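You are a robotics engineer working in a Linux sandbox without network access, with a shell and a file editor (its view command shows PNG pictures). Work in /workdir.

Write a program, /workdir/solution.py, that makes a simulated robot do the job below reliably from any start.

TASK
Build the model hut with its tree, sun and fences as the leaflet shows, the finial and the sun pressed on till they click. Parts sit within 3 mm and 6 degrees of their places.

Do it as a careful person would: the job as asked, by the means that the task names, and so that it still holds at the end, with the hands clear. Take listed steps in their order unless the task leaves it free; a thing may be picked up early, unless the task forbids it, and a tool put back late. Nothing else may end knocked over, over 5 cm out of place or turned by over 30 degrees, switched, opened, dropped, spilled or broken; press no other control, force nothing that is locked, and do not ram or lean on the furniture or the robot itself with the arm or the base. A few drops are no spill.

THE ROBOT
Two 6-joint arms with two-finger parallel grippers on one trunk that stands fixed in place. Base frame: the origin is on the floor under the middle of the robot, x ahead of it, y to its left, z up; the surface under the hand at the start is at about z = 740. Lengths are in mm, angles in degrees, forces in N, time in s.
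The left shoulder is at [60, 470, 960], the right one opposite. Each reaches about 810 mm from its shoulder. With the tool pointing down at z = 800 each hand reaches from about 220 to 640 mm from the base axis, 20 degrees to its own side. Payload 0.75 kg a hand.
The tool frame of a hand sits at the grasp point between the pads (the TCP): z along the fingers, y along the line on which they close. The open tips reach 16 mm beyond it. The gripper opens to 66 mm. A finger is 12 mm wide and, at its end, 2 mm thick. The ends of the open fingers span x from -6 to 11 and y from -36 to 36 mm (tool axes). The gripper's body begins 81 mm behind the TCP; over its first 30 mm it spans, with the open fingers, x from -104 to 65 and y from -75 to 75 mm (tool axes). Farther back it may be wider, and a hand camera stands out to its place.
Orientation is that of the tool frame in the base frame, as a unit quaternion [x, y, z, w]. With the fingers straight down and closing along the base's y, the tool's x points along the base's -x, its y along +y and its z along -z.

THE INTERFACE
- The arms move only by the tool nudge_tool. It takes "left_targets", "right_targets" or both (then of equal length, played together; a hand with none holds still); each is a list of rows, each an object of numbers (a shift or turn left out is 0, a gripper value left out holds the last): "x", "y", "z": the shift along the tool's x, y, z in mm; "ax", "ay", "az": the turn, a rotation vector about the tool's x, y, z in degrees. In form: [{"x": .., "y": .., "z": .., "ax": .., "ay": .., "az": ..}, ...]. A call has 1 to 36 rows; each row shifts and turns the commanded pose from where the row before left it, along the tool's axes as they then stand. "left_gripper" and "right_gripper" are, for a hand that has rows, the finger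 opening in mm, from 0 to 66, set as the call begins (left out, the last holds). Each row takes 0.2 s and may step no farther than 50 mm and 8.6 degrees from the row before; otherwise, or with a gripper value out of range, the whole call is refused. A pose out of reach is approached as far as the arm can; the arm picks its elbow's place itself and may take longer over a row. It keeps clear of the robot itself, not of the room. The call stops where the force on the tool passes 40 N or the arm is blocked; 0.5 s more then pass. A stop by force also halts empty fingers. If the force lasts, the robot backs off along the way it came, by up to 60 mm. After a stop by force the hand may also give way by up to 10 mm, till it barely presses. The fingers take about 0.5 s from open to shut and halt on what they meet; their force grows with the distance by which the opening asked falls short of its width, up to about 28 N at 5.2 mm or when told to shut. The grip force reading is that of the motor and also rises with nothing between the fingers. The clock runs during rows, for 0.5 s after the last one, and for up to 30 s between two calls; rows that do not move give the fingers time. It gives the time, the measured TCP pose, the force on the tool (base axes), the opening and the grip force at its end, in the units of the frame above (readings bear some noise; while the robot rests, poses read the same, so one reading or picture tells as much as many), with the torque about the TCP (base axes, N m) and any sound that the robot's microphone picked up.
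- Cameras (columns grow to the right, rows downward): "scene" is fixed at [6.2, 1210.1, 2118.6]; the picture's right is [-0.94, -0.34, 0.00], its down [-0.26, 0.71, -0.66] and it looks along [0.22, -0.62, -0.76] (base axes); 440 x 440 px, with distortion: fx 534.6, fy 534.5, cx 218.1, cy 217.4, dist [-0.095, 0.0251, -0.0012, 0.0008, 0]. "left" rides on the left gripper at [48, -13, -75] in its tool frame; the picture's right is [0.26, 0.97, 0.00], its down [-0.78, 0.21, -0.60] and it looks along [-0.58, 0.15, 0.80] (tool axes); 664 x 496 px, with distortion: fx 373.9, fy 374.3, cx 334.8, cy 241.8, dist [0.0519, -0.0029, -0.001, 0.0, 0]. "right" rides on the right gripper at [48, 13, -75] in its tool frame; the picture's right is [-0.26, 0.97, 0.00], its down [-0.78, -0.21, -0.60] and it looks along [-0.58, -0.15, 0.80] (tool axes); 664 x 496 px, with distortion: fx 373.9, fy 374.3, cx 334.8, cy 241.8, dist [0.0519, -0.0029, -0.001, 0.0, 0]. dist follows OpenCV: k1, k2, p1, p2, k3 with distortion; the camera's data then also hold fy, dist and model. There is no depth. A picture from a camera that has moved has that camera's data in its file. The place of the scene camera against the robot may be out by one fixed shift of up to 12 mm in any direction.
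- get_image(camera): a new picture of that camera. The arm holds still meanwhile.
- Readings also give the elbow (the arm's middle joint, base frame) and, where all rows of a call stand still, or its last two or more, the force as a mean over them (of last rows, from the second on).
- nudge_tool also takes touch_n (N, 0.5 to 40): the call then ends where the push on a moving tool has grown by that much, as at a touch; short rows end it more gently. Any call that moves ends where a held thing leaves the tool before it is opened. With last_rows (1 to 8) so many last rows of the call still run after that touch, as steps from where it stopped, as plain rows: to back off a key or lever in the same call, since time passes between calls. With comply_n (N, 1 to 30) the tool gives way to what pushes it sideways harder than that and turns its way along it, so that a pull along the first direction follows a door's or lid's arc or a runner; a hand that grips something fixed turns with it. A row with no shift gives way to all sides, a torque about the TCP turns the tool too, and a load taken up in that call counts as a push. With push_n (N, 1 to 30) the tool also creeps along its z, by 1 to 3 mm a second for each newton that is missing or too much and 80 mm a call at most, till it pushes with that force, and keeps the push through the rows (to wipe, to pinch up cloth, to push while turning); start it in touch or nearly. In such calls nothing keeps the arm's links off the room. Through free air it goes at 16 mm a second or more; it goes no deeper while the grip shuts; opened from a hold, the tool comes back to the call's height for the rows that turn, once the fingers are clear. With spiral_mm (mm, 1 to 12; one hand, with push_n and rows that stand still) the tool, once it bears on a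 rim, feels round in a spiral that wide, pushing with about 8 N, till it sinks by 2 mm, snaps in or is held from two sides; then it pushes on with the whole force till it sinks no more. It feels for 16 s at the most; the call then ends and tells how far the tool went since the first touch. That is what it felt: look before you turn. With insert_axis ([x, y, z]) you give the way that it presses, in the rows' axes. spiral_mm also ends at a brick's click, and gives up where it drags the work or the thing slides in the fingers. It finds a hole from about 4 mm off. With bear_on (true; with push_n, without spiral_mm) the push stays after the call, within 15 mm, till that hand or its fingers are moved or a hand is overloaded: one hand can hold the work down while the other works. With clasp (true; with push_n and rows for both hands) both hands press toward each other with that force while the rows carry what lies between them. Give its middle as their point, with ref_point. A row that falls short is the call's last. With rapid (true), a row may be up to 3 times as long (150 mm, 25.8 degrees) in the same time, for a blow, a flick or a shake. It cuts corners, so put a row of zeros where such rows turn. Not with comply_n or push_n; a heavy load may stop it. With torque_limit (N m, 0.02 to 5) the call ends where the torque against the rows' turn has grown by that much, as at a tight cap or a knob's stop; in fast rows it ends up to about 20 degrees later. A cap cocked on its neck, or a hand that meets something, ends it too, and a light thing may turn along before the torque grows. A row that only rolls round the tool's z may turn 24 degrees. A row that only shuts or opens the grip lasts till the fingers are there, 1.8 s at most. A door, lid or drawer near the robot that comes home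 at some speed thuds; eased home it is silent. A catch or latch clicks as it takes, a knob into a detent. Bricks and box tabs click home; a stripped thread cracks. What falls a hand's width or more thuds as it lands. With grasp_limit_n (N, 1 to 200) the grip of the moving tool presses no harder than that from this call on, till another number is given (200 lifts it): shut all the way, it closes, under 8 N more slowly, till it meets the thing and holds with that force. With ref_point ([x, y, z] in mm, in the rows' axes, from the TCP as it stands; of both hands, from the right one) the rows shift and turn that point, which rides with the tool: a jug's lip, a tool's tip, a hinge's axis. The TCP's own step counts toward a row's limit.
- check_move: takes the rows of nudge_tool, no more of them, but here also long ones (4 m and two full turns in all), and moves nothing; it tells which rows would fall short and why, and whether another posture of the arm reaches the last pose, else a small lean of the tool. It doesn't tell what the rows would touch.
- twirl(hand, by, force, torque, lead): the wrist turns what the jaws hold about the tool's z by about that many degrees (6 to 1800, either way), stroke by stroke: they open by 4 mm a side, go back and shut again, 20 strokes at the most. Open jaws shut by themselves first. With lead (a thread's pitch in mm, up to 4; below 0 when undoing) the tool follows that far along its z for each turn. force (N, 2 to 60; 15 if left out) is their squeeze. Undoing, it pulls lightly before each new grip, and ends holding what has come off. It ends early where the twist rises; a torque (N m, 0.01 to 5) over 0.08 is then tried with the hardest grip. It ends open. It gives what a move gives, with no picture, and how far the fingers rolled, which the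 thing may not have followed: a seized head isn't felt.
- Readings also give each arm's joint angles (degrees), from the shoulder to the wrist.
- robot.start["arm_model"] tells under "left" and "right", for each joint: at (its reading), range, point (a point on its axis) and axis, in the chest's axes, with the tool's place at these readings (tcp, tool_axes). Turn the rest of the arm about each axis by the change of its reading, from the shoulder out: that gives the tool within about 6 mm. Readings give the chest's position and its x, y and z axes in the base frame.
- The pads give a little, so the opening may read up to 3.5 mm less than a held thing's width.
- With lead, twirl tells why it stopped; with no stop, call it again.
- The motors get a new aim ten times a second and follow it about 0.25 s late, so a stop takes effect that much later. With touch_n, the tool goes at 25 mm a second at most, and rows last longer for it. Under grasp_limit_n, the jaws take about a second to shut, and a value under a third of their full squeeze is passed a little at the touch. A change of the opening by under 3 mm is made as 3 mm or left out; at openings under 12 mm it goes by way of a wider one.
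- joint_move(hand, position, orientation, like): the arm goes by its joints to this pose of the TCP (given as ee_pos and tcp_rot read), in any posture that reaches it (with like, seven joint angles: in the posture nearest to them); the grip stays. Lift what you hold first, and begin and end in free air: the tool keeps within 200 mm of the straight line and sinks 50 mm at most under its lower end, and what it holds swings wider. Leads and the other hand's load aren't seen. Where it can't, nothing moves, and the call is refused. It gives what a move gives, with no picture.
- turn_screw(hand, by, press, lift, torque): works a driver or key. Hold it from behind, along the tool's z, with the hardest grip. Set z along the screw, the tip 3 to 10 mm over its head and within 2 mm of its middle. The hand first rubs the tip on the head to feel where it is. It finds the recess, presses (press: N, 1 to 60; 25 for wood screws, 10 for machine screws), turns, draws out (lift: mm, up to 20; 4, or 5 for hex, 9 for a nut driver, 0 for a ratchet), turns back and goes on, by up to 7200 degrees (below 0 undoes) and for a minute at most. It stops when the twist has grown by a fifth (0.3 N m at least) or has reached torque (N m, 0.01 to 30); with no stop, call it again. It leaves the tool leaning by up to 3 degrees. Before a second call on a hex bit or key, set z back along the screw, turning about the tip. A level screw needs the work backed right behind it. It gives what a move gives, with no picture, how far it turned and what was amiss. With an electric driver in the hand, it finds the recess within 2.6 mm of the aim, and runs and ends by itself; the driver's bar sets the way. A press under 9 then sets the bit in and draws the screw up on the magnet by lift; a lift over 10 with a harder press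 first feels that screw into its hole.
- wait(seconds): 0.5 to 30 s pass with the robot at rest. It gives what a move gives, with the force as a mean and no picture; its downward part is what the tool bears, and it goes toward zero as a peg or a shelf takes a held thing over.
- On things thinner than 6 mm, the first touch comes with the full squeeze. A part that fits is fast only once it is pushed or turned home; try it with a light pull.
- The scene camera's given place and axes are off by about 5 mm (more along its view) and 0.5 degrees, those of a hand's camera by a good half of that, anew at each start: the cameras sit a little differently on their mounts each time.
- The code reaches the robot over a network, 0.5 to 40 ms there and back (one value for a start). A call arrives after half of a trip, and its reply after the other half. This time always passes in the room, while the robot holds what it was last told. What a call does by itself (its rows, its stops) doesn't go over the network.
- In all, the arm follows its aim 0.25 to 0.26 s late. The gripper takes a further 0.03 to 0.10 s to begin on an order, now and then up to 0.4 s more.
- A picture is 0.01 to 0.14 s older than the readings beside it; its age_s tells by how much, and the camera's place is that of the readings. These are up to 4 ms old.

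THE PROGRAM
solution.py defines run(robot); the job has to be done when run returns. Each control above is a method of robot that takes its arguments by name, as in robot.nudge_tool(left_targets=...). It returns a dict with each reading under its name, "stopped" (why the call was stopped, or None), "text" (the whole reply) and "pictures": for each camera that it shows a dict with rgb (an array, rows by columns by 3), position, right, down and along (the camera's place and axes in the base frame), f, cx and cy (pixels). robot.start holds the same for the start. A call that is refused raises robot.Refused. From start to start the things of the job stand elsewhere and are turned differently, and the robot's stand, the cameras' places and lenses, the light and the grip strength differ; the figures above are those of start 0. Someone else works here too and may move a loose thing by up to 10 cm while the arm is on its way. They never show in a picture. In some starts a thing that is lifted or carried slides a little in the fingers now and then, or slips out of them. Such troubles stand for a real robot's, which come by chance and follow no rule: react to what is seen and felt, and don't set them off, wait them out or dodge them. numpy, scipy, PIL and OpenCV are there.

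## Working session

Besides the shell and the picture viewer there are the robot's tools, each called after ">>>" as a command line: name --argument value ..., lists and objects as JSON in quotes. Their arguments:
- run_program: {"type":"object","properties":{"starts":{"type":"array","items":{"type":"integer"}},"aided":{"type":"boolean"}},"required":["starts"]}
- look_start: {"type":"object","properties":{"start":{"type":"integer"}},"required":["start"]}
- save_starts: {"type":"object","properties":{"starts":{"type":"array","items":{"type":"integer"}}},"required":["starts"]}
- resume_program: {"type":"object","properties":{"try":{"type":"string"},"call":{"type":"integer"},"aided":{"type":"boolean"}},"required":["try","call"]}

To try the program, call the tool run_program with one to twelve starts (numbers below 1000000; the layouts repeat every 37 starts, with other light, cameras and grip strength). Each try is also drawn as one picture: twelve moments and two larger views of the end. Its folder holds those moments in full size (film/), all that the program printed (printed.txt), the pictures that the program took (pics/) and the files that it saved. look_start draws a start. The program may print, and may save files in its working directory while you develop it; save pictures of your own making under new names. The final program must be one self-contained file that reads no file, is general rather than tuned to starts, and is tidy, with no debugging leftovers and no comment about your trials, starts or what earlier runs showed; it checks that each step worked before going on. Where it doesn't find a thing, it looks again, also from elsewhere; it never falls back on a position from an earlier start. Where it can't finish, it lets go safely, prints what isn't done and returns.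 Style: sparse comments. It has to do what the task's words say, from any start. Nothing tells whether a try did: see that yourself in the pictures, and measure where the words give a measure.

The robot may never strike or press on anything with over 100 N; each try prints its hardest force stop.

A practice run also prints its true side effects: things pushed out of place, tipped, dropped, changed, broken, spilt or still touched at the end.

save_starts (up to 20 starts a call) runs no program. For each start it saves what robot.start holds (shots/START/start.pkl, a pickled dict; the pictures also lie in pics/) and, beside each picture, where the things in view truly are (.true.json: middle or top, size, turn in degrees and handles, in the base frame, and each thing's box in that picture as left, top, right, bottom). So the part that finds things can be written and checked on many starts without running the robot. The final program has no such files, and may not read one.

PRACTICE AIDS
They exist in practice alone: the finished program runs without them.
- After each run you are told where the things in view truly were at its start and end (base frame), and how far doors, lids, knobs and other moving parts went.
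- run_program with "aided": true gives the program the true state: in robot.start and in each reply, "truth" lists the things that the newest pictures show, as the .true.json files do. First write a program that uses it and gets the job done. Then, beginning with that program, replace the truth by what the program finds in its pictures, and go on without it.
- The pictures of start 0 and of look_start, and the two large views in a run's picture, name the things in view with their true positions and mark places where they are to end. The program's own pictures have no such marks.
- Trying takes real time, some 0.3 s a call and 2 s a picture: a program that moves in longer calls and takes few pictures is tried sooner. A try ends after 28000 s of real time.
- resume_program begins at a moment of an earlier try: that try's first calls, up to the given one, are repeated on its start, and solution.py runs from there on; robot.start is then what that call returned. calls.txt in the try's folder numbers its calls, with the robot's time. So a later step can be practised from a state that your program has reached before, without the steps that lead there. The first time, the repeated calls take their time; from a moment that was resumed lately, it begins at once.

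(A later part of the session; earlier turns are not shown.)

```bash
cd /workdir && sed -n 68,140p src/d_vision.py; cat src/d_weigh.py
```

```text
        """The convex outline of each block of a shape, in pixels."""
        T = inv(self.pose()) @ T
        blocks = [carry(T, P) for P in shape.corners]
        return [cv2.convexHull(self.pixels(P[P[:, 2] > 10]).astype(np.float32))[:, 0] for P in blocks if (P[:, 2] > 10).sum() > 2]

    def fingers(self):
        eye = inv(self.arm.eye())
        return [(FINGERS[side], eye @ frame((0, side * self.gap / 2, 0))) for side in (-1, 1)]

    def profiles(self, image, uv, normal, offsets):
        along = np.c_[-normal[:, 1], normal[:, 0]]
        return sum(cv2.remap(image, ((uv + k * along)[:, None] + offsets[None, :, None] * normal[:, None]).astype(np.float32),
                             None, cv2.INTER_CUBIC, borderMode=cv2.BORDER_REPLICATE) for k in (-1, 0, 1)) / 3

    def sharp_edges(self, marks, reach):
        """For each mark, how far along its normal the nearest strong edge lies (nan for none)."""
        offsets = np.arange(-reach - 1, reach + 1.01, 0.5)
        colour = self.profiles(self.smooth, marks.uv, marks.normal, offsets)
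        change = colour[:, 2:] - colour[:, :-2]
        strength = np.where((marks.kind == RIM)[:, None] & (change.sum(2) > 0), 0, norm(change))
        offsets, middle = offsets[1:-1], strength[:, 1:-1]
        peak = (middle >= strength[:, :-2]) & (middle > strength[:, 2:]) & (middle > 5)
        score = np.where(peak, middle ** 0.7 * np.exp(-0.5 * (offsets[1:-1] / (0.7 * reach)) ** 2), 0)
        k, i = score.argmax(1) + 1, np.arange(len(score))
        a, b, c = strength[i, k - 1], strength[i, k], strength[i, k + 1]
        return np.where(score.max(1) > 0, offsets[k] + 0.25 * (a - c) / np.minimum(a - 2 * b + c, -1e-6), np.nan)

    def colour_edges(self, marks, colour, reach):
        """The same for the place where the colour ends, which can be told from much farther off."""
        offsets = np.arange(-int(reach) - 3.5, int(reach) + 4)
        total = np.cumsum(self.profiles(self.mask(colour).astype(np.float32), marks.uv, marks.normal, offsets), 1)
        drop = (2 * total[:, 3:-3] - total[:, :-6] - total[:, 6:]) / 3
        offsets = offsets[3:-3] + 0.5
        score = np.where(drop > 0.55, drop * np.exp(-0.5 * (offsets / (0.8 * reach)) ** 2), 0)
        return np.where((score.max(1) > 0) & marks.outline & marks.painted, offsets[score.argmax(1)], np.nan)

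    def colour_shift(self, marks, colour, reach):
        """The same by the one shift of all marks that best puts the colour inside them."""
        used = marks.outline & marks.painted
        if used.sum() < 8:
            return np.full(marks.count, np.nan)
        uv, normal = (v[used][::1 + used.sum() // 120] for v in (marks.uv, marks.normal))
        depth = np.clip(0.07 * np.sqrt(np.abs(np.linalg.eigvalsh(np.cov(uv.T))[0])), 1.5, 7)
        soft = cv2.GaussianBlur(self.mask(colour).astype(np.float32), (0, 0), depth * 0.7)
        steps = np.linspace(-reach, reach, 2 * int(reach / max(2, depth / 2)) + 1)
        shifts = np.array(list(itertools.product(steps, steps)))
        inner, outer = (cv2.remap(soft, ((uv + k * normal)[None] + shifts[:, None]).astype(np.float32), None, cv2.INTER_LINEAR,
                                  borderMode=cv2.BORDER_REPLICATE) for k in (-depth, depth))
        score = (inner - outer).mean(1) * np.exp(-0.3 * (norm(shifts) / reach) ** 2)
        return marks.normal @ shifts[score.argmax()] if score.max() > 0.1 else np.full(marks.count, np.nan)


class Marks:
    """Points along the edges of a shape that a picture should show; T takes the shape into the camera's frame."""

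    def __init__(self, picture, shape, T, screens, floor=-np.inf, spacing=4):
        E = shape.edges
        to_eye = unit(inv(T)[:3, 3] - E[:, :3])
        f1, f2 = (to_eye * E[:, 6:9]).sum(1), (to_eye * E[:, 9:12]).sum(1)
        outline = ((f1 > 0) != (f2 > 0)) & (E[:, 12] != RIM)
        shown = np.where(E[:, 12] == RIM, f1 > 0.15, outline | ((E[:, 12] == CREASE) & (f1 > 0)))
        e = np.flatnonzero(shown & (E[:, :3] @ T[2, :3] + T[2, 3] > 15) & (E[:, 3:6] @ T[2, :3] + T[2, 3] > 15))
        length = np.minimum(norm(picture.pixels(carry(T, E[e, :3])) - picture.pixels(carry(T, E[e, 3:6]))), 600) + 1e-9
        total = np.r_[0, np.cumsum(length)]
        at = np.arange(spacing / 2, total[-1], spacing)
        k = np.searchsorted(total, at) - 1
        share, e, length = (at - total[k]) / length[k], e[k], length[k]
        local = E[e, :3] + share[:, None] * (E[e, 3:6] - E[e, :3])
        both = E[e, 6:9] + E[e, 9:12]
        grazing = unit(np.cross(E[e, 3:6] - E[e, :3], inv(T)[:3, 3] - local))
        outward = np.where(outline[e, None], grazing * np.sign((grazing * both).sum(1, keepdims=True)), unit(both))
        rounding = shape.bevel * (E[e, 12:13] == CREASE)
        local = local + rounding * (outward - 2 * both / np.maximum((both * both).sum(1, keepdims=True), 0.5))
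# ---------------------------------------------------------------- finding loose parts

LOOK_ALIKES = [{'red', 'brown', 'orange', 'yellow'}, {'cream', 'white'}, {'leaf'}, {'blue'}]


def paint(image, polygons, value, grow=0):
    for polygon in polygons:
        points = np.round(np.clip(polygon, -4000, 4000) * 8).astype(np.int32)
        cv2.fillConvexPoly(image, points, value, shift=3)
        if grow:
            cv2.polylines(image, [points], True, value, grow, shift=3)
    return image


def unexplained(world, picture, part):
    """Where a picture has the part's colour with nothing known to account for it, and where it can tell at all."""
    colour = part.shape.colour
    alike = next(group for group in LOOK_ALIKES if colour in group)
    found, clear = picture.mask(colour).copy(), np.ones_like(picture.mask(colour))
    for shape, T in [(b.shape, b.pose()) for b in world.known() if b.sure and b is not part] + [world.leaflet]:
        if shape.colour in alike or shape is LEAFLET:
            paint(clear, picture.outlines(shape, T), 0, 5)
    for shape, T in picture.fingers():
        paint(clear, picture.outlines(shape, picture.pose() @ T), 0, 3)
    found = cv2.morphologyEx(found & clear, cv2.MORPH_OPEN, np.ones((3, 3), np.uint8))
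    return found, clear & (found | (1 - cv2.erode(picture.mask('black'), np.ones((9, 9), np.uint8))))


def likely_places(world, pictures, part, count=3):
    """Points where the pictures agree on a patch of the part's colour and size."""
    size = np.sort(np.ptp(part.shape.points, axis=0))
    grid = np.mgrid[200:760:4, -780:780:4]
    masks, places = [unexplained(world, p, part) for p in pictures], []
    inner, outer = (max(1, int(w / 8)) * 2 + 1 for w in (0.6 * size[1], 1.3 * size[2] + 16))
    for z in TABLE + size[0] / 2 + np.array([0, 12, 24]):
        P, votes, seen = level(grid.reshape(2, -1).T, z), 0, 0.7
        for picture, (found, clear) in zip(pictures, masks):
            uv = picture.project(P).round().astype(int)
            u, v = np.clip(uv, 0, picture.size - 1).T
            inside = picture.inside(uv, 0)
            votes, seen = votes + found[v, u] * inside, seen + clear[v, u] * inside
        share = (votes / seen).reshape(grid.shape[1:]).astype(np.float32) ** 2
        score = cv2.blur(share, (inner, inner)) - cv2.blur(share, (outer, outer))
        peaks = np.argwhere((score == cv2.dilate(score, np.ones((9, 9)))) & (score > 0.04))
        places += [(score[i, j], np.r_[grid[:, i, j], z]) for i, j in peaks]
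    chosen = []
    for score, place in sorted(places, key=lambda p: -p[0]):
        if all(norm(place - other) > 20 + size[2] / 2 for _, other in chosen):
            chosen.append((score, place))
    return chosen[:count]


def attitudes(kind):
    if kind.turns:
        faces = [np.eye(3), rx(180)] + [rx(90) @ rz(a) for a in (0, 90, 180, 270)]
        return [rz(yaw) @ R for R in faces for yaw in range(0, 360, 12)]
    k = np.arange(260)
    z = 1 - 2 * k / 259
    return [swing(UP, axis) for axis in np.c_[np.sqrt(1 - z * z)[:, None] * np.c_[np.cos(2.4 * k), np.sin(2.4 * k)], z]]


class Patch:
    """A small window of a picture round the patch of colour that is nearest to a place."""
    SIZE = 72

    def __init__(self, world, picture, part, place):
        self.picture, self.shape, self.camera = picture, part.shape, picture.pose()
        found, clear = unexplained(world, picture, part)
        self.range = carry(inv(self.camera), place)[2]
        self.zoom = self.SIZE / (2 * (1.7 * part.shape.radius + 14) * picture.focal[0] / self.range)
        self.origin = picture.project(place[None])[0] - self.SIZE / 2 / self.zoom
        M = np.c_[np.eye(2), -self.origin] * self.zoom
        found, self.clear = (cv2.warpAffine(m, M, (self.SIZE,) * 2) for m in (found, clear))
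        count, labels, stats, centres = cv2.connectedComponentsWithStats(found)
        weight = stats[:, 4] * np.exp(-np.square(norm(centres - self.SIZE / 2) / (0.25 * self.SIZE)))
        weight[0] = 0
        self.mask = ((weight > 0.3 * weight.max())[labels]).astype(np.uint8)
        self.centre = np.argwhere(self.mask).mean(0)[::-1] if self.mask.sum() > 20 else None
        self.filled = cv2.drawContours(self.mask.copy(), cv2.findContours(self.mask, cv2.RETR_EXTERNAL, cv2.CHAIN_APPROX_NONE)[0], -1, 1, -1)

    def compare(self, T, hollow):
        """The overlap with the shape at T, and two rows of the equations for the shift that centres it."""
        drawn = paint(np.zeros_like(self.mask), [(P - self.origin) * self.zoom for P in self.picture.outlines(self.shape, T)], 1) & self.clear
        moments = cv2.moments(drawn, True)
        if not moments['m00']:
            return 0, np.zeros((2, 4))
        overlap = (drawn & self.filled).sum() / (drawn | self.filled).sum()
        if hollow and T[:3, 2] @ unit(T[:3, 3] - self.camera[:3, 3]) > 0.35:
            u, v = np.clip((self.picture.project(T[None, :3, 3])[0] - self.origin) * self.zoom, 0, self.SIZE - 1).round().astype(int)
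            overlap += 0.2 * self.clear[v, u] * (1 if self.filled[v, u] and not self.mask[v, u] else -1)
        miss = (self.centre - np.array([moments['m10'], moments['m01']]) / moments['m00']) / self.zoom
        P = carry(inv(self.camera), carry(T, self.shape.middle))
        rows = np.c_[np.eye(2), -P[:2] / P[2]] @ self.camera[:3, :3].T
        return overlap, np.c_[rows, miss * P[2] / self.picture.focal]


def ground_height(world, points):
    return np.max([np.where((np.abs(carry(inv(b.pose()), points)[..., :2]) < b.shape.points.max(0)[:2]).all(-1), b.pose()[2, 3], TABLE)
                   for b in world.bodies[:3]], 0)


def fit_views(world, pictures, part, T, sigma, axes=None):
    """Fits a guess to several pictures; gives the mean support and the state that goes with it."""
    saved = world.save()
    world.put(part, T, sigma, axes=T @ frame(part.shape.middle) if axes is None else axes)
    for picture in pictures:
        world.align(picture, [part])
    support = [marks.support(p, part.shape.colour) for p in pictures for _, marks, _ in world.sightings(p, [part])]
    state = world.save()
    world.restore(saved)
    return (np.mean(support) if len(support) > 1 else 0), state


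def identify(world, pictures, part, place):
    """Finds the pose of a part near a place from close pictures; tells whether it did."""
    patches = [patch for patch in (Patch(world, p, part, place) for p in pictures) if patch.centre is not None]
    if len(patches) < 2:
        return False
    guesses, kind = [], part.kind
    for R in attitudes(kind):
        T = frame(place - R @ part.shape.middle, R)
        for _ in range(2 if guesses else 4):
            rows = np.vstack([patch.compare(T, False)[1] for patch in patches])
            T[:3, 3] += np.linalg.solve(rows[:, :3].T @ rows[:, :3] + 0.01 * np.eye(3), rows[:, :3].T @ rows[:, 3])
        place = carry(T, part.shape.middle) if not guesses else place
        guesses.append((np.mean([patch.compare(T, kind.hollow)[0] for patch in patches]), T))
    guesses.sort(key=lambda g: -g[0])
    if guesses[0][0] < 0.4:
        return False
    fits = [fit_views(world, pictures, part, T, (3, 3, 3, 7, 7, 7 * bool(kind.turns))) for _, T in guesses[:12 if kind.turns else 4]]
    support, state = max(fits, key=lambda fit: fit[0])
    T = state[1][world.bodies.index(part)][1]
    middle = carry(T, part.shape.middle)
    standing = frame((*middle[:2], ground_height(world, middle)), swing(T[:3, 2], UP) @ T[:3, :3])
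    upright = fit_views(world, pictures, part, standing, LOOSE + (0, 0, 0, 0, 0, 5 * bool(kind.turns)), standing)
    if upright[0] > support - 0.06 and (T[2, 2] > 0.95 or guesses[0][0] < np.mean([p.compare(standing, False)[0] for p in patches]) + 0.08):
        support, state = upright
    if support >= kind.seen:
        world.restore(state)
    return support >= kind.seen
```

```bash
cd /workdir && cat src/e_plan.py src/e_site.py
```

```text
# ---------------------------------------------------------------- planning

PAD = np.array([2.5, 0, 7.0])
LIFT = np.array([0, -1, 0, 0, 1.0, 0])
ROBOT_STAND = Shape('black').block(np.vstack([level(rect(500, 1400, -50), z) for z in (0, 840)]))


class Obstacles:
    """All that one arm has to keep clear of."""

    def __init__(self, world, arm, ignore=(), moved_to=None, floor=TABLE, alone=False):
        self.floor = floor
        things = [(b.shape, (moved_to or {}).get(b, b.pose())) for b in world.known() if b not in ignore]
        things.append((ROBOT_STAND, EYE))
        if world.leaflet:
            things.append(world.leaflet)
        self.things = [(shape, inv(T)) for shape, T in things]
        self.spheres = np.array([(*carry(T, shape.middle), shape.radius) for shape, T in things])
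        self.other = np.zeros((0, 4)) if alone else arm.other.balls()[::3] + (0, 0, 0, 25)

    def gap(self, balls, within=25):
        least = min(within, (balls[:, 2] - balls[:, 3]).min() - self.floor)
        low, high = (balls[:, :3] - balls[:, 3:]).min(0), (balls[:, :3] + balls[:, 3:]).max(0)

        def near(spheres):
            return norm(spheres[:, :3] - np.clip(spheres[:, :3], low, high)) - spheres[:, 3] < least

        for k in np.flatnonzero(near(self.spheres)):
            shape, back = self.things[k]
            least = shape.distance(moved(back, balls), least)
        other = self.other[near(self.other)]
        if len(other):
            least = min(least, (norm(balls[:, None, :3] - other[:, :3]) - balls[:, 3:] - other[:, 3]).min())
        return least


def strain(arm, T):
    """How awkward a tool pose is for the arm; infinite where it is out of reach."""
    q = arm.joints(T, exact=False)
    if q is None:
        return np.inf
    room = np.minimum(q - JOINT_LOW, JOINT_HIGH - q)
    return (np.square(np.maximum(0, 1 - room / (20, 15, 30, 40, 22, 25))) @ (3, 3, 3, 2, 3, 3)
            + (q[3] / 120) ** 2 + (q[5] / 300) ** 2)


def route(world, arm, goal, gap):
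    """Joint stations that take the arm and its load to the goal, higher and higher until the way is free."""
    obstacles = Obstacles(world, arm, [arm.held], floor=TABLE + 45)
    load = moved(arm.held.T, arm.held.shape.cloud) if arm.held else np.zeros((0, 4))

    def balls(q):
        return np.vstack([arm.balls(q, gap), moved(arm.pose(q), load)])

    ends = [(B[:, :3], obstacles.gap(B)) for B in (balls(arm.q), balls(goal))]

    def free(a, b):
        steps = int(norm(balls(a) - balls(b)).max() / 14) + 2
        for q in np.linspace(a, b, steps + 1)[1:]:
            B = balls(q)
            need = min(22, *(room - 1.5 + 0.2 * norm(B[:, :3] - P).min() for P, room in ends))
            if obstacles.gap(B) < need:
                return False
        return True

    rng = np.random.default_rng(0)
    lifts = [(0, 0), (0, 6), (6, 0), (6, 6), (0, 13), (13, 0), (13, 13), (22, 22), (32, 32)]
    for k, (first, last) in enumerate(lifts + list(rng.choice((0, 4, 8, 14), (40, 2)))):
        detour = [(arm.q + goal) / 2 + 16 * LIFT + rng.normal(0, (12, 10, 20, 25, 15, 25))] * (k >= len(lifts))
        stations = [arm.q + first * LIFT] * bool(first) + detour + [goal + last * LIFT] * bool(last)
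        stations = [np.clip(q, JOINT_LOW, JOINT_HIGH) for q in stations] + [goal]
        if all(free(a, b) for a, b in itertools.pairwise([arm.q] + stations)):
            return stations
    raise Trouble('no free way')


def viewpoint(world, arm, target, distance, wish, ignore=(), reserved=()):
    """Joints that aim the camera at a point; wish gives the cost of each direction to look from."""
    gaze = unit(np.array([-0.52, 0.14 * arm.sign, 0.84]))
    shapes = [(b.shape, b.pose()) for b in world.known() if b not in ignore and b is not arm.held] + arm.other.shapes()
    shapes = [(shape, inv(T)) for shape, T in shapes if norm(carry(T, shape.middle) - target) < shape.radius + distance]
    around = target + 10 * np.array([(0, 0, 0), (1, 0, 0), (-1, 0, 0), (0, 1, 0), (0, -1, 0)])
    options = []
    for steep, count in ((90, 1), (72, 6), (55, 12), (40, 12), (25, 18), (12, 18)):
        for bearing in np.arange(count) * 360 / count:
            way = rz(bearing) @ ry(-steep)[:, 0]
            cost, eye = wish(way), target + distance * way
            if cost > 20:
                continue
            cost += 4 * np.any([shape.hides(carry(back, eye), carry(back, around)) for shape, back in shapes] or [[0]], 0).mean()
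            for roll in range(0, 360, 30):
                R = rot(way * roll) @ swing(gaze, -way)
                if R[2, 2] < -0.15:
                    T = frame(eye - R @ arm.mount[:3, 3], R)
                    options.append((cost + 0.5 * strain(arm, T) + norm(rotvec(arm.reading[:3, :3].T @ R)) / 300, T))
    obstacles = Obstacles(world, arm, [arm.held])
    obstacles.other = np.vstack([obstacles.other, *reserved])
    for cost, T in sorted(options, key=lambda o: o[0])[:200]:
        q = arm.joints(T) if cost < 50 else None
        if q is not None and obstacles.gap(arm.balls(q, 66)) > 22 and T[2, 3] > TABLE + 85:
            return q
    return None


def backwards(T):
    """The way up that keeps the open fingers beside what lies between them."""
    return unit(UP - T[2, 1] * T[:3, 1])


class Grasp:
    """A tool pose in a part's frame, with the spins of the part that suit taking and placing it."""

    def __init__(self, tool, width, cost):
        self.tool, self.width, self.cost = tool, width, cost
        self.arm = self.goal = self.start = self.end = self.open_start = self.open_end = None


def grasps(kind):
    for height, direction, width, *aside in kind.holds:
        for lean in range(-170, 181, 10):
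            tool = frame((sum(aside), 0, height), rz(direction) @ ry(-lean) @ DOWN) @ frame(-PAD)
            yield Grasp(tool, width, (height - kind.holds[0][0]) / 30 + ((lean - 5) / (35 if lean > 0 else 22)) ** 2 * (abs(lean) < 70)
                        + 6 * (abs(lean) >= 70))


def clear_height(shape, pose, T):
    """How far the tool at T must go back to have its tips above the shape."""
    return max(15, carry(pose, shape.points)[:, 2].max() - carry(T, (2.5, 0, FINGER_TIP))[2] + 14)


def hand_room(obstacles, arm, T, width, rise):
    """The best opening at T and on the way up from it, and what its lack of room costs."""
    ways = [arm.joints(frame(backwards(T) * h) @ T) for h in (0, 0.3 * rise, 0.65 * rise, rise)]
    best = (np.inf, None)
    if all(q is not None for q in ways):
        for spare in (16, 10, 6):
            opening, room = min(66, width + spare), 7
            for q in ways:
                room = obstacles.gap(arm.balls(q, opening) - (0, 0, -1.5, 0), room)
                if room < 1.2:
                    break
            else:
                best = min(best, (3 / room + 3 / spare, opening))
                if room > 3:
                    break
    return best


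def plan_move(world, part, start, goal, depth=0):
    """The grasp that best takes a part from one pose to another, or None."""
    kind, options = part.kind, []
    for arm in world.arms:
        for grasp in grasps(kind):
            ends = []
            for pose, rise in ((start, 45), (goal, depth + 20)):
                tools = [(pose @ spin @ grasp.tool, spin) for spin in kind.spins]
                costs = [(max(strain(arm, T), strain(arm, raised(T, rise))) + 6 * T[2, 1] ** 2, spin)
                         for T, spin in tools if T[2, 2] < -0.42 and abs(T[2, 1]) < 0.75]
                ends.append(sorted((c for c in costs if c[0] < np.inf), key=lambda c: c[0]))
                if not ends[-1]:
                    break
            else:
                options.append((grasp.cost + ends[0][0][0] + ends[1][0][0], arm, grasp, ends))
    rooms = {arm: [Obstacles(world, arm, moved_to={part: T}, alone=True) for T in (start, goal)] for arm in world.arms}
    best = None
    for bound, arm, grasp, ends in sorted(options, key=lambda o: o[0]):
        if best and bound + 1.4 > best.cost:
            break
        chosen = []
        for obstacles, pose, spins in zip(rooms[arm], (start, goal), ends):
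            choice = (np.inf,)
            for cost, spin in spins:
                if cost + 0.7 < choice[0]:
                    T = pose @ spin @ grasp.tool
                    tight, opening = hand_room(obstacles, arm, T, grasp.width, clear_height(part.shape, pose, T))
                    choice = min(choice, (cost + tight, spin, opening), key=lambda c: c[0])
            if choice[0] == np.inf:
                break
            chosen.append(choice)
        else:
            grasp.cost += chosen[0][0] + chosen[1][0]
            grasp.goal = goal
            grasp.arm, (_, grasp.start, grasp.open_start), (_, grasp.end, grasp.open_end) = arm, *chosen
            if best is None or grasp.cost < best.cost:
                best = grasp
    return best


# ---------------------------------------------------------------- where to build

def wrist_places(k):
    """Where the wrist can be, in the lawn's frame, while a part goes into seat k, and what each of these grasps costs."""
    seat, rows = SEATS[k], []
    built = [(s.kind.shape, inv(s.T)) for s in SEATS[:k + 1]]
    for grasp in grasps(seat.kind):
        hand = hand_balls(min(66, grasp.width + 8))
        for spin in seat.kind.spins if grasp.cost < 3 else ():
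            T = seat.T @ spin @ grasp.tool
            balls = moved(T, hand)
            if balls[:, 2].min() > 3 and all(shape.distance(moved(back, balls), 2) > 1.2 for shape, back in built):
                rows.append((*carry(raised(T, seat.depth + 20), (0, 0, -HAND_LENGTH)), grasp.cost))
    return np.array(rows)


def site_costs(world, sites, first=0):
    """How awkward the rest of the building is with the lawn at each x, y and yaw."""
    total = np.zeros(len(sites))
    c, s = np.cos(sites[:, 2:] * DEG), np.sin(sites[:, 2:] * DEG)
    for k, seat in enumerate(SEATS[first:], first):
        x, y, z, grasp_cost = wrist_places(k).T
        tray = next(entry[1] for entry in PACKING if entry[0] is seat.kind)
        passing = {POST: 4, FENCE: 2.5, TRUNK: 2.5, POLE: 5}.get(seat.kind, 12 if seat.kind.turns else 1.2)
        costs = []
        for arm in world.arms:
            reach = np.sqrt((sites[:, :1] + c * x - s * y - arm.shoulder[0]) ** 2 + (sites[:, 1:2] + s * x + c * y - arm.shoulder[1]) ** 2
                            + (world.lawn.T[2, 3] + z - arm.shoulder[2]) ** 2)
            cost = grasp_cost + np.square(np.maximum(0, reach - 540) / 35) + 15 * (reach > STRETCH - 6)
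            costs.append(cost.min(1) + passing * (arm.side != tray))
        total += np.min(costs, 0)
    return total


def slide_poses(start, goal):
    way = untwist(inv(start) @ goal)
    n = int(max(norm(way[:3]) / 12, norm(way[3:]) / 4)) + 1
    return [blend(start, goal, k / n) for k in range(n + 1)]


def choose_site(world, ignore=()):
    """The pose to slide the lawn to, and its cost."""
    start = world.lawn.pose()
    shifts = np.mgrid[-200:21:10, -140:141:10, -45:46:7.5].reshape(3, -1).T
    sites = shifts + (*start[:2, 3], heading(start[:3, 0]))
    front = min(carry(tray.pose(), tray.shape.points)[:, 0].min() for tray in world.trays.values())
    front = min(front - 40, carry(start, LAWN.shape.points)[:, 0].min() - 1)
    kept = sites[:, 0] - np.abs(150 * np.cos(sites[:, 2] * DEG)) - np.abs(100 * np.sin(sites[:, 2] * DEG)) > front
    shifts, sites = shifts[kept], sites[kept]
    costs = site_costs(world, sites) + norm(shifts[:, :2]) / 100 + np.abs(shifts[:, 2]) / 15 + shifts.any(1)
    corners = rect(300, 200)
    rim = np.vstack([np.linspace(a, b, 20) for a, b in zip(corners, np.roll(corners, 1, 0))])
    rim = level(np.vstack([level(rim, z) for z in (-20, -10, 0)]), 0)
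    obstacles = Obstacles(world, world.arms[0], [world.lawn, *ignore], floor=0, alone=True)
    need = min(14, obstacles.gap(moved(start, rim)) - 1)
    for k in np.argsort(costs):
        goal = frame((*sites[k, :2], start[2, 3]), rz(sites[k, 2]))
        if all(obstacles.gap(moved(T, rim)) > need for T in slide_poses(goal, start)):
            return goal, costs[k]


def lawn_grip(world, goal):
    """The arm, its pose in the lawn's frame with a finger in each of two sockets, and how far it can slide the lawn."""
    poses, options = slide_poses(world.lawn.pose(), goal), []
    for arm in world.arms:
        obstacles = Obstacles(world, arm, [world.lawn], alone=True)
        for rib, spin, lean in itertools.product(range(0, 360, 90), (90, -90), range(-24, 25, 8)):
            tool = frame((*HUT, -3), rz(rib)) @ frame((0, 42, 0), rz(spin) @ ry(-lean) @ DOWN) @ frame((-2.7, 0, 4 - FINGER_TIP))
            strains = []
            for T in [raised(poses[0], 40)] + poses:
                strains.append(strain(arm, T @ tool))
                if strains[-1] > 4 or obstacles.gap(moved(T @ tool, hand_balls(66))) < 8:
                    strains.pop()
                    break
            if len(strains) > min(3, len(poses)):
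                cost = max(strains) + (lean / 16) ** 2 + 10 * (len(poses) + 1 - len(strains)) / len(poses)
                options.append((cost, arm, tool, poses[len(strains) - 2]))
    return min(options, key=lambda o: o[0])[1:] if options else None


# ---------------------------------------------------------------- passing parts on

def free_spots(world, part, arms, count):
    """Level places with room for a part, within easy reach of these arms."""
    grid = level(np.mgrid[260:600:15, -480:481:15].reshape(2, -1).T, TABLE)
    front = min(carry(tray.pose(), tray.shape.points)[:, 0].min() for tray in world.trays.values())
    cost = np.max([np.abs(norm(grid[:, :2] - arm.shoulder[:2]) - 420) for arm in arms], 0)
    points = part.shape.points
    foot = norm(points[points[:, 2] < points[:, 2].min() + 0.1, :2]).max()
    support = 26 if part.kind is SUN else min(foot, 28) + 5
    edges = LAWN.shape.edges
    holes = [carry(world.lawn.pose(), edges[edges[:, 12] == RIM, :3])] * int(foot < 15 or part.kind.turns)
    holes += [carry(world.trays[tray].pose() @ frame(at, rz(yaw)), kind.shape.cloud[kind.shape.cloud[:, 2] < 1, :3])
              for kind, tray, at, yaw in PACKING if at[2] or kind is LARGE_ROOF]
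    holes = np.vstack(holes)[:, :2]
    obstacles = Obstacles(world, arms[0], [part, *world.bodies[:3]], floor=0, alone=True)
    spots = []
    for place in grid[np.argsort(cost)]:
        if place[0] < front + 10 or norm(holes - place[:2]).min() < support + 5 or any(norm(place[:2] - s[:2]) < 40 for s in spots):
            continue
        under, around = (ground_height(world, place + level(circle(r, n=12), 0)) for r in (support, part.shape.radius + 14))
        spot = np.r_[place[:2], under[0] - points[:, 2].min()]
        if under.min() == around.max() and obstacles.gap(moved(frame(spot), part.shape.cloud)) > 18:
            spots.append(spot)
            if len(spots) == count:
                break
    return spots


def resting_poses(world, part, arms):
    yaws = range(0, 180, 45) if part.kind.turns == 2 else (0, 45) if part.kind.turns else (0,)
    return [frame(spot, rz(yaw)) for spot in free_spots(world, part, arms, 12 if len(yaws) == 1 else 5) for yaw in yaws]


def cradle_poses(world, part):
    """Poses of a round part laid on its side in the mouth of an empty pocket."""
    top = part.shape.points[:, 2].max()
    radius = norm(part.shape.points[:, :2]).max()
    others = Obstacles(world, world.arms[0], [part, *world.bodies[:3]], floor=0, alone=True)
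    poses = []
    for kind, tray, at, _ in PACKING:
        if kind in (POST, TRUNK):
            centre = carry(world.trays[tray].pose(), (*at[:2], math.sqrt(radius ** 2 - 10.5 ** 2)))
            if others.gap(np.array([[*centre, radius]])) > 8 and norm(centre - part.pose()[:3, 3]) > 30:
                poses += [frame(centre, rz(yaw) @ ry(90 if part.kind is SUN else 104)) @ frame((0, 0, radius - top)) for yaw in range(0, 360, 60)]
    return poses


def plan_leg(world, part, goal, depth, rested=0):
    """The next move of a part: to the goal itself, or to a rest from which it gets there better."""
    start = part.pose()
    tilt = angle(start[:3, 2], UP)
    best = None if part.kind is SUN and tilt > 5 else plan_move(world, part, start, goal, depth)
    least = best.cost if best else np.inf
    detour = 2.5 + 3 * rested + 10 * (part.shape.colour == 'yellow')
    if least < detour + 3:
        return best
    ends = [plan_move(world, part, T, T, depth) for T in (goal, start)]
    if ends[0] is None:
        return None
    routes = [(rest, goal, depth) for rest in resting_poses(world, part, [end.arm for end in ends if end])]
    if tilt > 95 and part.kind in (SUN, SMALL_CROWN):
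        routes = [(rest, frame(rest[:3, 3]), 0) for rest in cradle_poses(world, part)] + routes * (tilt < 125)
    for k, (rest, end, depth) in enumerate(routes):
        if k >= 3 and least < detour + 4 + k / 2:
            break
        first = plan_move(world, part, start, rest)
        second = first and first.cost + detour < least and plan_move(world, part, rest, end, depth)
        if second and max(first.cost, second.cost) + detour < least:
            best, least = first, max(first.cost, second.cost) + detour
    return best
```

```bash
cd /workdir && cat src/f_look.py src/g_hand.py
```

```text
# ---------------------------------------------------------------- looking

POCKET = np.array([0.3, 0.3, 0.15, 0.4, 0.4, 1.0])
LOOSE = np.array([2.5, 2.5, 0.2, 0.3, 0.3, 0])


class Surveyor:
    """Moves the cameras about and keeps the world up to date."""

    def __init__(self, robot):
        self.robot, self.world = robot, World(robot)
        self.arms, self.lawn = self.world.arms, self.world.lawn

    def picture(self, arm):
        picture = Picture(arm, self.robot.get_image(camera=arm.side)['pictures'][arm.side])
        arm.q = picture.q
        return picture

    def see(self, arm, bodies=()):
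        world = self.world
        self.last = self.picture(arm)
        return world.update(self.last, list(dict.fromkeys([self.lawn, *world.trays.values(), *bodies])))

    def travel(self, arm, q, gap=None):
        if q is None:
            raise Trouble('out of reach')
        self.checked(arm, arm.sweep(route(self.world, arm, q, max(gap or 0, arm.gap)), gap=gap, rest=1))

    def checked(self, arm, done):
        part = arm.held
        if part and arm.gap < 0.75 * arm.held_width - 1:
            self.world.put(part, part.pose(), [8] * 6)
            arm.held, part.sure = None, False
            raise Trouble('the %s slipped out of the fingers' % part.kind.name)
        if not done:
            raise Trouble('the arm was stopped')

    def park(self, arm):
        q = arm.joints(frame((300, 470 * arm.sign, 1060), DOWN))
        if norm(q - arm.q) > 8:
            self.travel(arm, q)

    def survey(self):
        world, pictures = self.world, {}
        self.park(self.arms[1])
        for arm in self.arms:
            self.park(arm.other)
            taken = pictures[arm] = [Picture(arm, self.robot.start['pictures'][arm.side])]
            for y, distance, tilt, roll in SURVEY[arm.side]:
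                target = np.array([470, y, TABLE + 20])
                R = rz(heading(target - arm.shoulder)) @ ry(-tilt) @ DOWN @ rz(roll)
                gaze = unit(np.array([-0.5, 0.135 * arm.sign, 0.86]))
                q = arm.joints(frame(target - R @ (distance * gaze + arm.mount[:3, 3]), R))
                if q is not None:
                    self.travel(arm, q, 66)
                    taken.append(self.picture(arm))
            greys = np.vstack([p.table_colour() for p in taken])
            arm.balance = np.median(greys / greys[:, 1:2], 0).astype(np.float32)
            for picture in taken[:3]:
                world.see_fingers(picture)
            if self.lawn.T is None and not world.find_lawn(taken[1:4]):
                raise Trouble('the lawn is not in sight')
            for picture in taken[1:4]:
                world.update(picture, [self.lawn])
            if not world.find_tray(arm.side, taken):
                raise Trouble('a tray is not in sight')
            for picture in taken[1:]:
                world.update(picture, [self.lawn, *world.trays.values()])
        world.find_leaflet(pictures[self.arms[0]] + pictures[self.arms[1]])
        for arm in self.arms:
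            self.unpack(arm.side, pictures[arm][1:])
        for part in world.parts:
            if not part.sure:
                part.T = None
                for _, place in likely_places(world, pictures[self.arms[0]] + pictures[self.arms[1]], part, 1):
                    world.put(part, frame(place - part.shape.middle), [8] * 6)

    def unpack(self, side, pictures):
        """Checks which parts are where their tray keeps them."""
        world, tray = self.world, self.world.trays[side]
        packed = {part: entry[2:] for part, entry in zip(world.parts, PACKING) if entry[1] == side}
        for part, (at, yaw) in packed.items():
            world.put(part, tray.pose() @ frame(at, rz(yaw)), POCKET if at[2] else LOOSE, tray)
        for part in packed:
            support = []
            for picture in pictures:
                saved = world.save()
                support += world.align(picture, [part]).values()
                world.restore(saved)
            part.sure = bool(support) and np.sort(support)[-2:].mean() > part.kind.seen

    def views(self, arm, place, distance, count, ignore=()):
        """Pictures of a place from several sides."""
        pictures, ways = [], []
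        for _ in range(count):
            q = viewpoint(self.world, arm, place, distance,
                          lambda way: abs(way[2] - 0.8) + sum(4 * max(0, 1 - angle(way, w) / 65) for w in ways), ignore)
            if q is None:
                break
            self.travel(arm, q, 66)
            self.see(arm)
            pictures.append(self.last)
            ways.append(unit(self.last.pose()[:3, 3] - place))
        return pictures

    def locate_lawn(self, arm):
        if self.see(arm).get(self.lawn, 0) < LAWN.seen:
            raise Trouble('the lawn is not where it was')
        self.views(arm, self.lawn.pose()[:3, 3], 330, 2)

    def nearest_arm(self, place):
        arm = min(self.arms, key=lambda a: norm(a.shoulder - place))
        self.park(arm.other)
        return arm

    def examine(self, part, place):
        arm = self.nearest_arm(place)
        pictures = self.views(arm, place, 170 + part.shape.radius, 3, [part])
        part.sure = len(pictures) > 1 and identify(self.world, pictures, part, place)
        return part.sure


SURVEY = {'left': [(70, 430, -5, 0), (70, 380, 0, -45), (240, 380, -20, 30), (400, 400, -25, 0), (400, 380, -15, 60), (560, 380, -20, -40)],
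          'right': [(70, 400, 10, 0), (70, 340, 25, 45), (-100, 380, -10, -30), (-270, 400, -25, 0), (-270, 380, -15, -60), (-430, 380, -20, 40)]}


# ---------------------------------------------------------------- handling

IN_HAND = np.array([1.2, 0.5, 1.2, 1.2, 3.0, 1.2])
SLIDE = np.array([0.5, 0.1, 0.5, 0.3, 1.2, 0.3])
SETTLED = np.array([0.3, 0.3, 0.3, 0.5, 0.5, 1.0])


class Handler(Surveyor):
    """Takes parts and sets them down."""

    def settle(self, arm, T, within=0.6, tries=3):
        for _ in range(tries):
            self.checked(arm, arm.line(T, rest=1))
            if norm((arm.pose()[:3, 3] - T[:3, 3]) * (1, 1, 0.5)) < within:
                break

    def respin(self, part, spin):
        part.T = part.T @ spin
        A = np.eye(self.world.size)
        A[part.at, part.at] = adjoint(inv(spin))
        self.world.cov = A @ self.world.cov @ A.T

    def refit(self, pictures, part, sigma, axes=None, others=()):
        """Fits a part that may have shifted a little, or else a good deal; gives its mean support."""
        world, saved, best = self.world, self.world.save(), (-1, None)
        for widening in (1, 4):
            world.loosen(part, widening * sigma, axes)
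            support = [world.update(p, world.bodies[:3] + [part, *others]).get(part) for p in pictures]
            support = [s for s in support if s is not None] or [0]
            if np.mean(support) > best[0] + 0.03:
                best = np.mean(support), world.save()
            if min(support) > 0.75:
                break
            world.restore(saved)
        world.restore(best[1])
        return best[0]

    def take(self, part, grasp):
        arm, world = grasp.arm, self.world
        self.park(arm.other)
        self.respin(part, grasp.start)
        T = part.pose() @ grasp.tool
        rise = clear_height(part.shape, part.pose(), T)
        self.travel(arm, arm.joints(frame(backwards(T) * rise) @ T), grasp.open_start)
        if self.refit([self.picture(arm)], part, 0.3 * SETTLED) < part.kind.seen:
            part.sure = False
            raise Trouble('the %s is not where it was' % part.kind.name)
        T = part.pose() @ grasp.tool
        self.settle(arm, frame(backwards(T) * (rise - 8)) @ T, min(1.5, (grasp.open_start - grasp.width) / 7))
        self.checked(arm, arm.line(frame(backwards(T) * 3) @ T, step=7))
        self.settle(arm, T, 1.0, 2)
        hold = inv(arm.pose()) @ part.pose()
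        arm.grip(0, 5)
        if not -4 < arm.gap - grasp.width < 2.5:
            part.sure = False
            self.let_go(arm, grasp.open_start, rise)
            raise Trouble('the grip missed the %s' % part.kind.name)
        site = carry(grasp.tool, PAD)
        if part.kind.turns:
            hold = hold @ frame(site) @ turn(swing(hold[1, :3], grasp.tool[:3, 1]).T) @ frame(-site)
        hold[1, 3] -= carry(hold, site)[1]
        world.put(part, arm.pose() @ hold, IN_HAND, arm, arm.pose() @ frame(PAD))
        arm.held, arm.held_width, part.placed = part, arm.gap, False
        T = arm.pose()
        self.checked(arm, arm.trace([raised(T, h) for h in (2, 5, 9, 13, 19, 27, 35, 42)], rest=1))
        self.refit([self.picture(arm)], part, SLIDE, arm.pose() @ frame(PAD))

    def let_go(self, arm, opening, rise):
        arm.grip(opening, 4)
        arm.held = None
        T = arm.pose()
        arm.trace([frame(backwards(T) * h) @ T for h in np.r_[1, 3, np.linspace(7, rise, int(rise / 7))]], rest=1)

    def set_down(self, arm, goal, opening):
        """Leaves the held part on a level place or in a cradle."""
        part, world = arm.held, self.world
        self.travel(arm, arm.joints(raised(goal, 25) @ inv(part.T)))
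        self.refit([self.picture(arm)], part, SLIDE, arm.pose() @ frame(PAD))
        self.settle(arm, raised(goal, 4) @ inv(part.T))
        self.checked(arm, arm.line(raised(goal, -1.5) @ inv(part.T), step=1.5, rest=1, lead=0))
        rise = clear_height(part.shape, goal, arm.pose())
        place = frame(np.r_[part.pose()[:2, 3], goal[2, 3]], goal[:3, :3])
        world.put(part, place, (1, 1, 0.4, 0.3, 0.3, 2) if goal[2, 2] > 0.99 else (1, 1, 1, 6, 6, 0))
        self.let_go(arm, opening, rise)
        part.sure = self.refit([self.picture(arm)], part, 0.3 * SETTLED) >= part.kind.seen and part.kind is not SUN

    def slide_lawn(self, goal):
        """Pinches the lawn between two sockets and slides it toward the goal."""
        world, lawn = self.world, self.lawn
        grip = lawn_grip(world, goal)
        if grip is None:
            raise Trouble('the lawn is out of reach')
        arm, tool, goal = grip
        self.park(arm.other)
        self.travel(arm, arm.joints(raised(lawn.pose(), 35) @ tool), 66)
        self.see(arm)
        self.settle(arm, raised(lawn.pose(), 13) @ tool)
        self.see(arm)
        self.settle(arm, raised(lawn.pose(), 10) @ tool, 0.4)
        arm.line(lawn.pose() @ tool, step=2.5, rest=1, lead=0)
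        if (arm.pose() @ inv(tool))[2, 3] > lawn.pose()[2, 3] + 3.5:
            self.let_go(arm, 66, 30)
            raise Trouble('the fingers missed the sockets')
        arm.grip(0, 3)
        lead, rest = np.zeros(6), goal
        for _ in range(8 + len(slide_poses(lawn.pose(), goal))):
            T = arm.pose() @ inv(tool)
            rest = frame((*T[:2, 3], goal[2, 3]), rz(heading(T[:3, 0])))
            poses = slide_poses(rest, goal)[1:4]
            if norm(untwist(inv(rest) @ goal) * (1, 1, 0, 0, 0, 2)) < 6 or not arm.trace([P @ tool for P in poses], lead=lead):
                break
            lead = np.clip(lead + 0.6 * (arm.joints(poses[-1] @ tool) - arm.q), -DRAG_LEAD, DRAG_LEAD)
        arm.follow([arm.q] * 2, lead=lead / 2)
        arm.follow([arm.q] * 2, lead=0)
        T = arm.pose() @ inv(tool)
        world.put(lawn, frame((*T[:2, 3], goal[2, 3]), rz(heading(T[:3, 0]))), FLAT * 3)
        self.let_go(arm, 66, 45)
        self.locate_lawn(arm)


DRAG_LEAD = np.array([5, 3, 4, 4, 7, 22])
```

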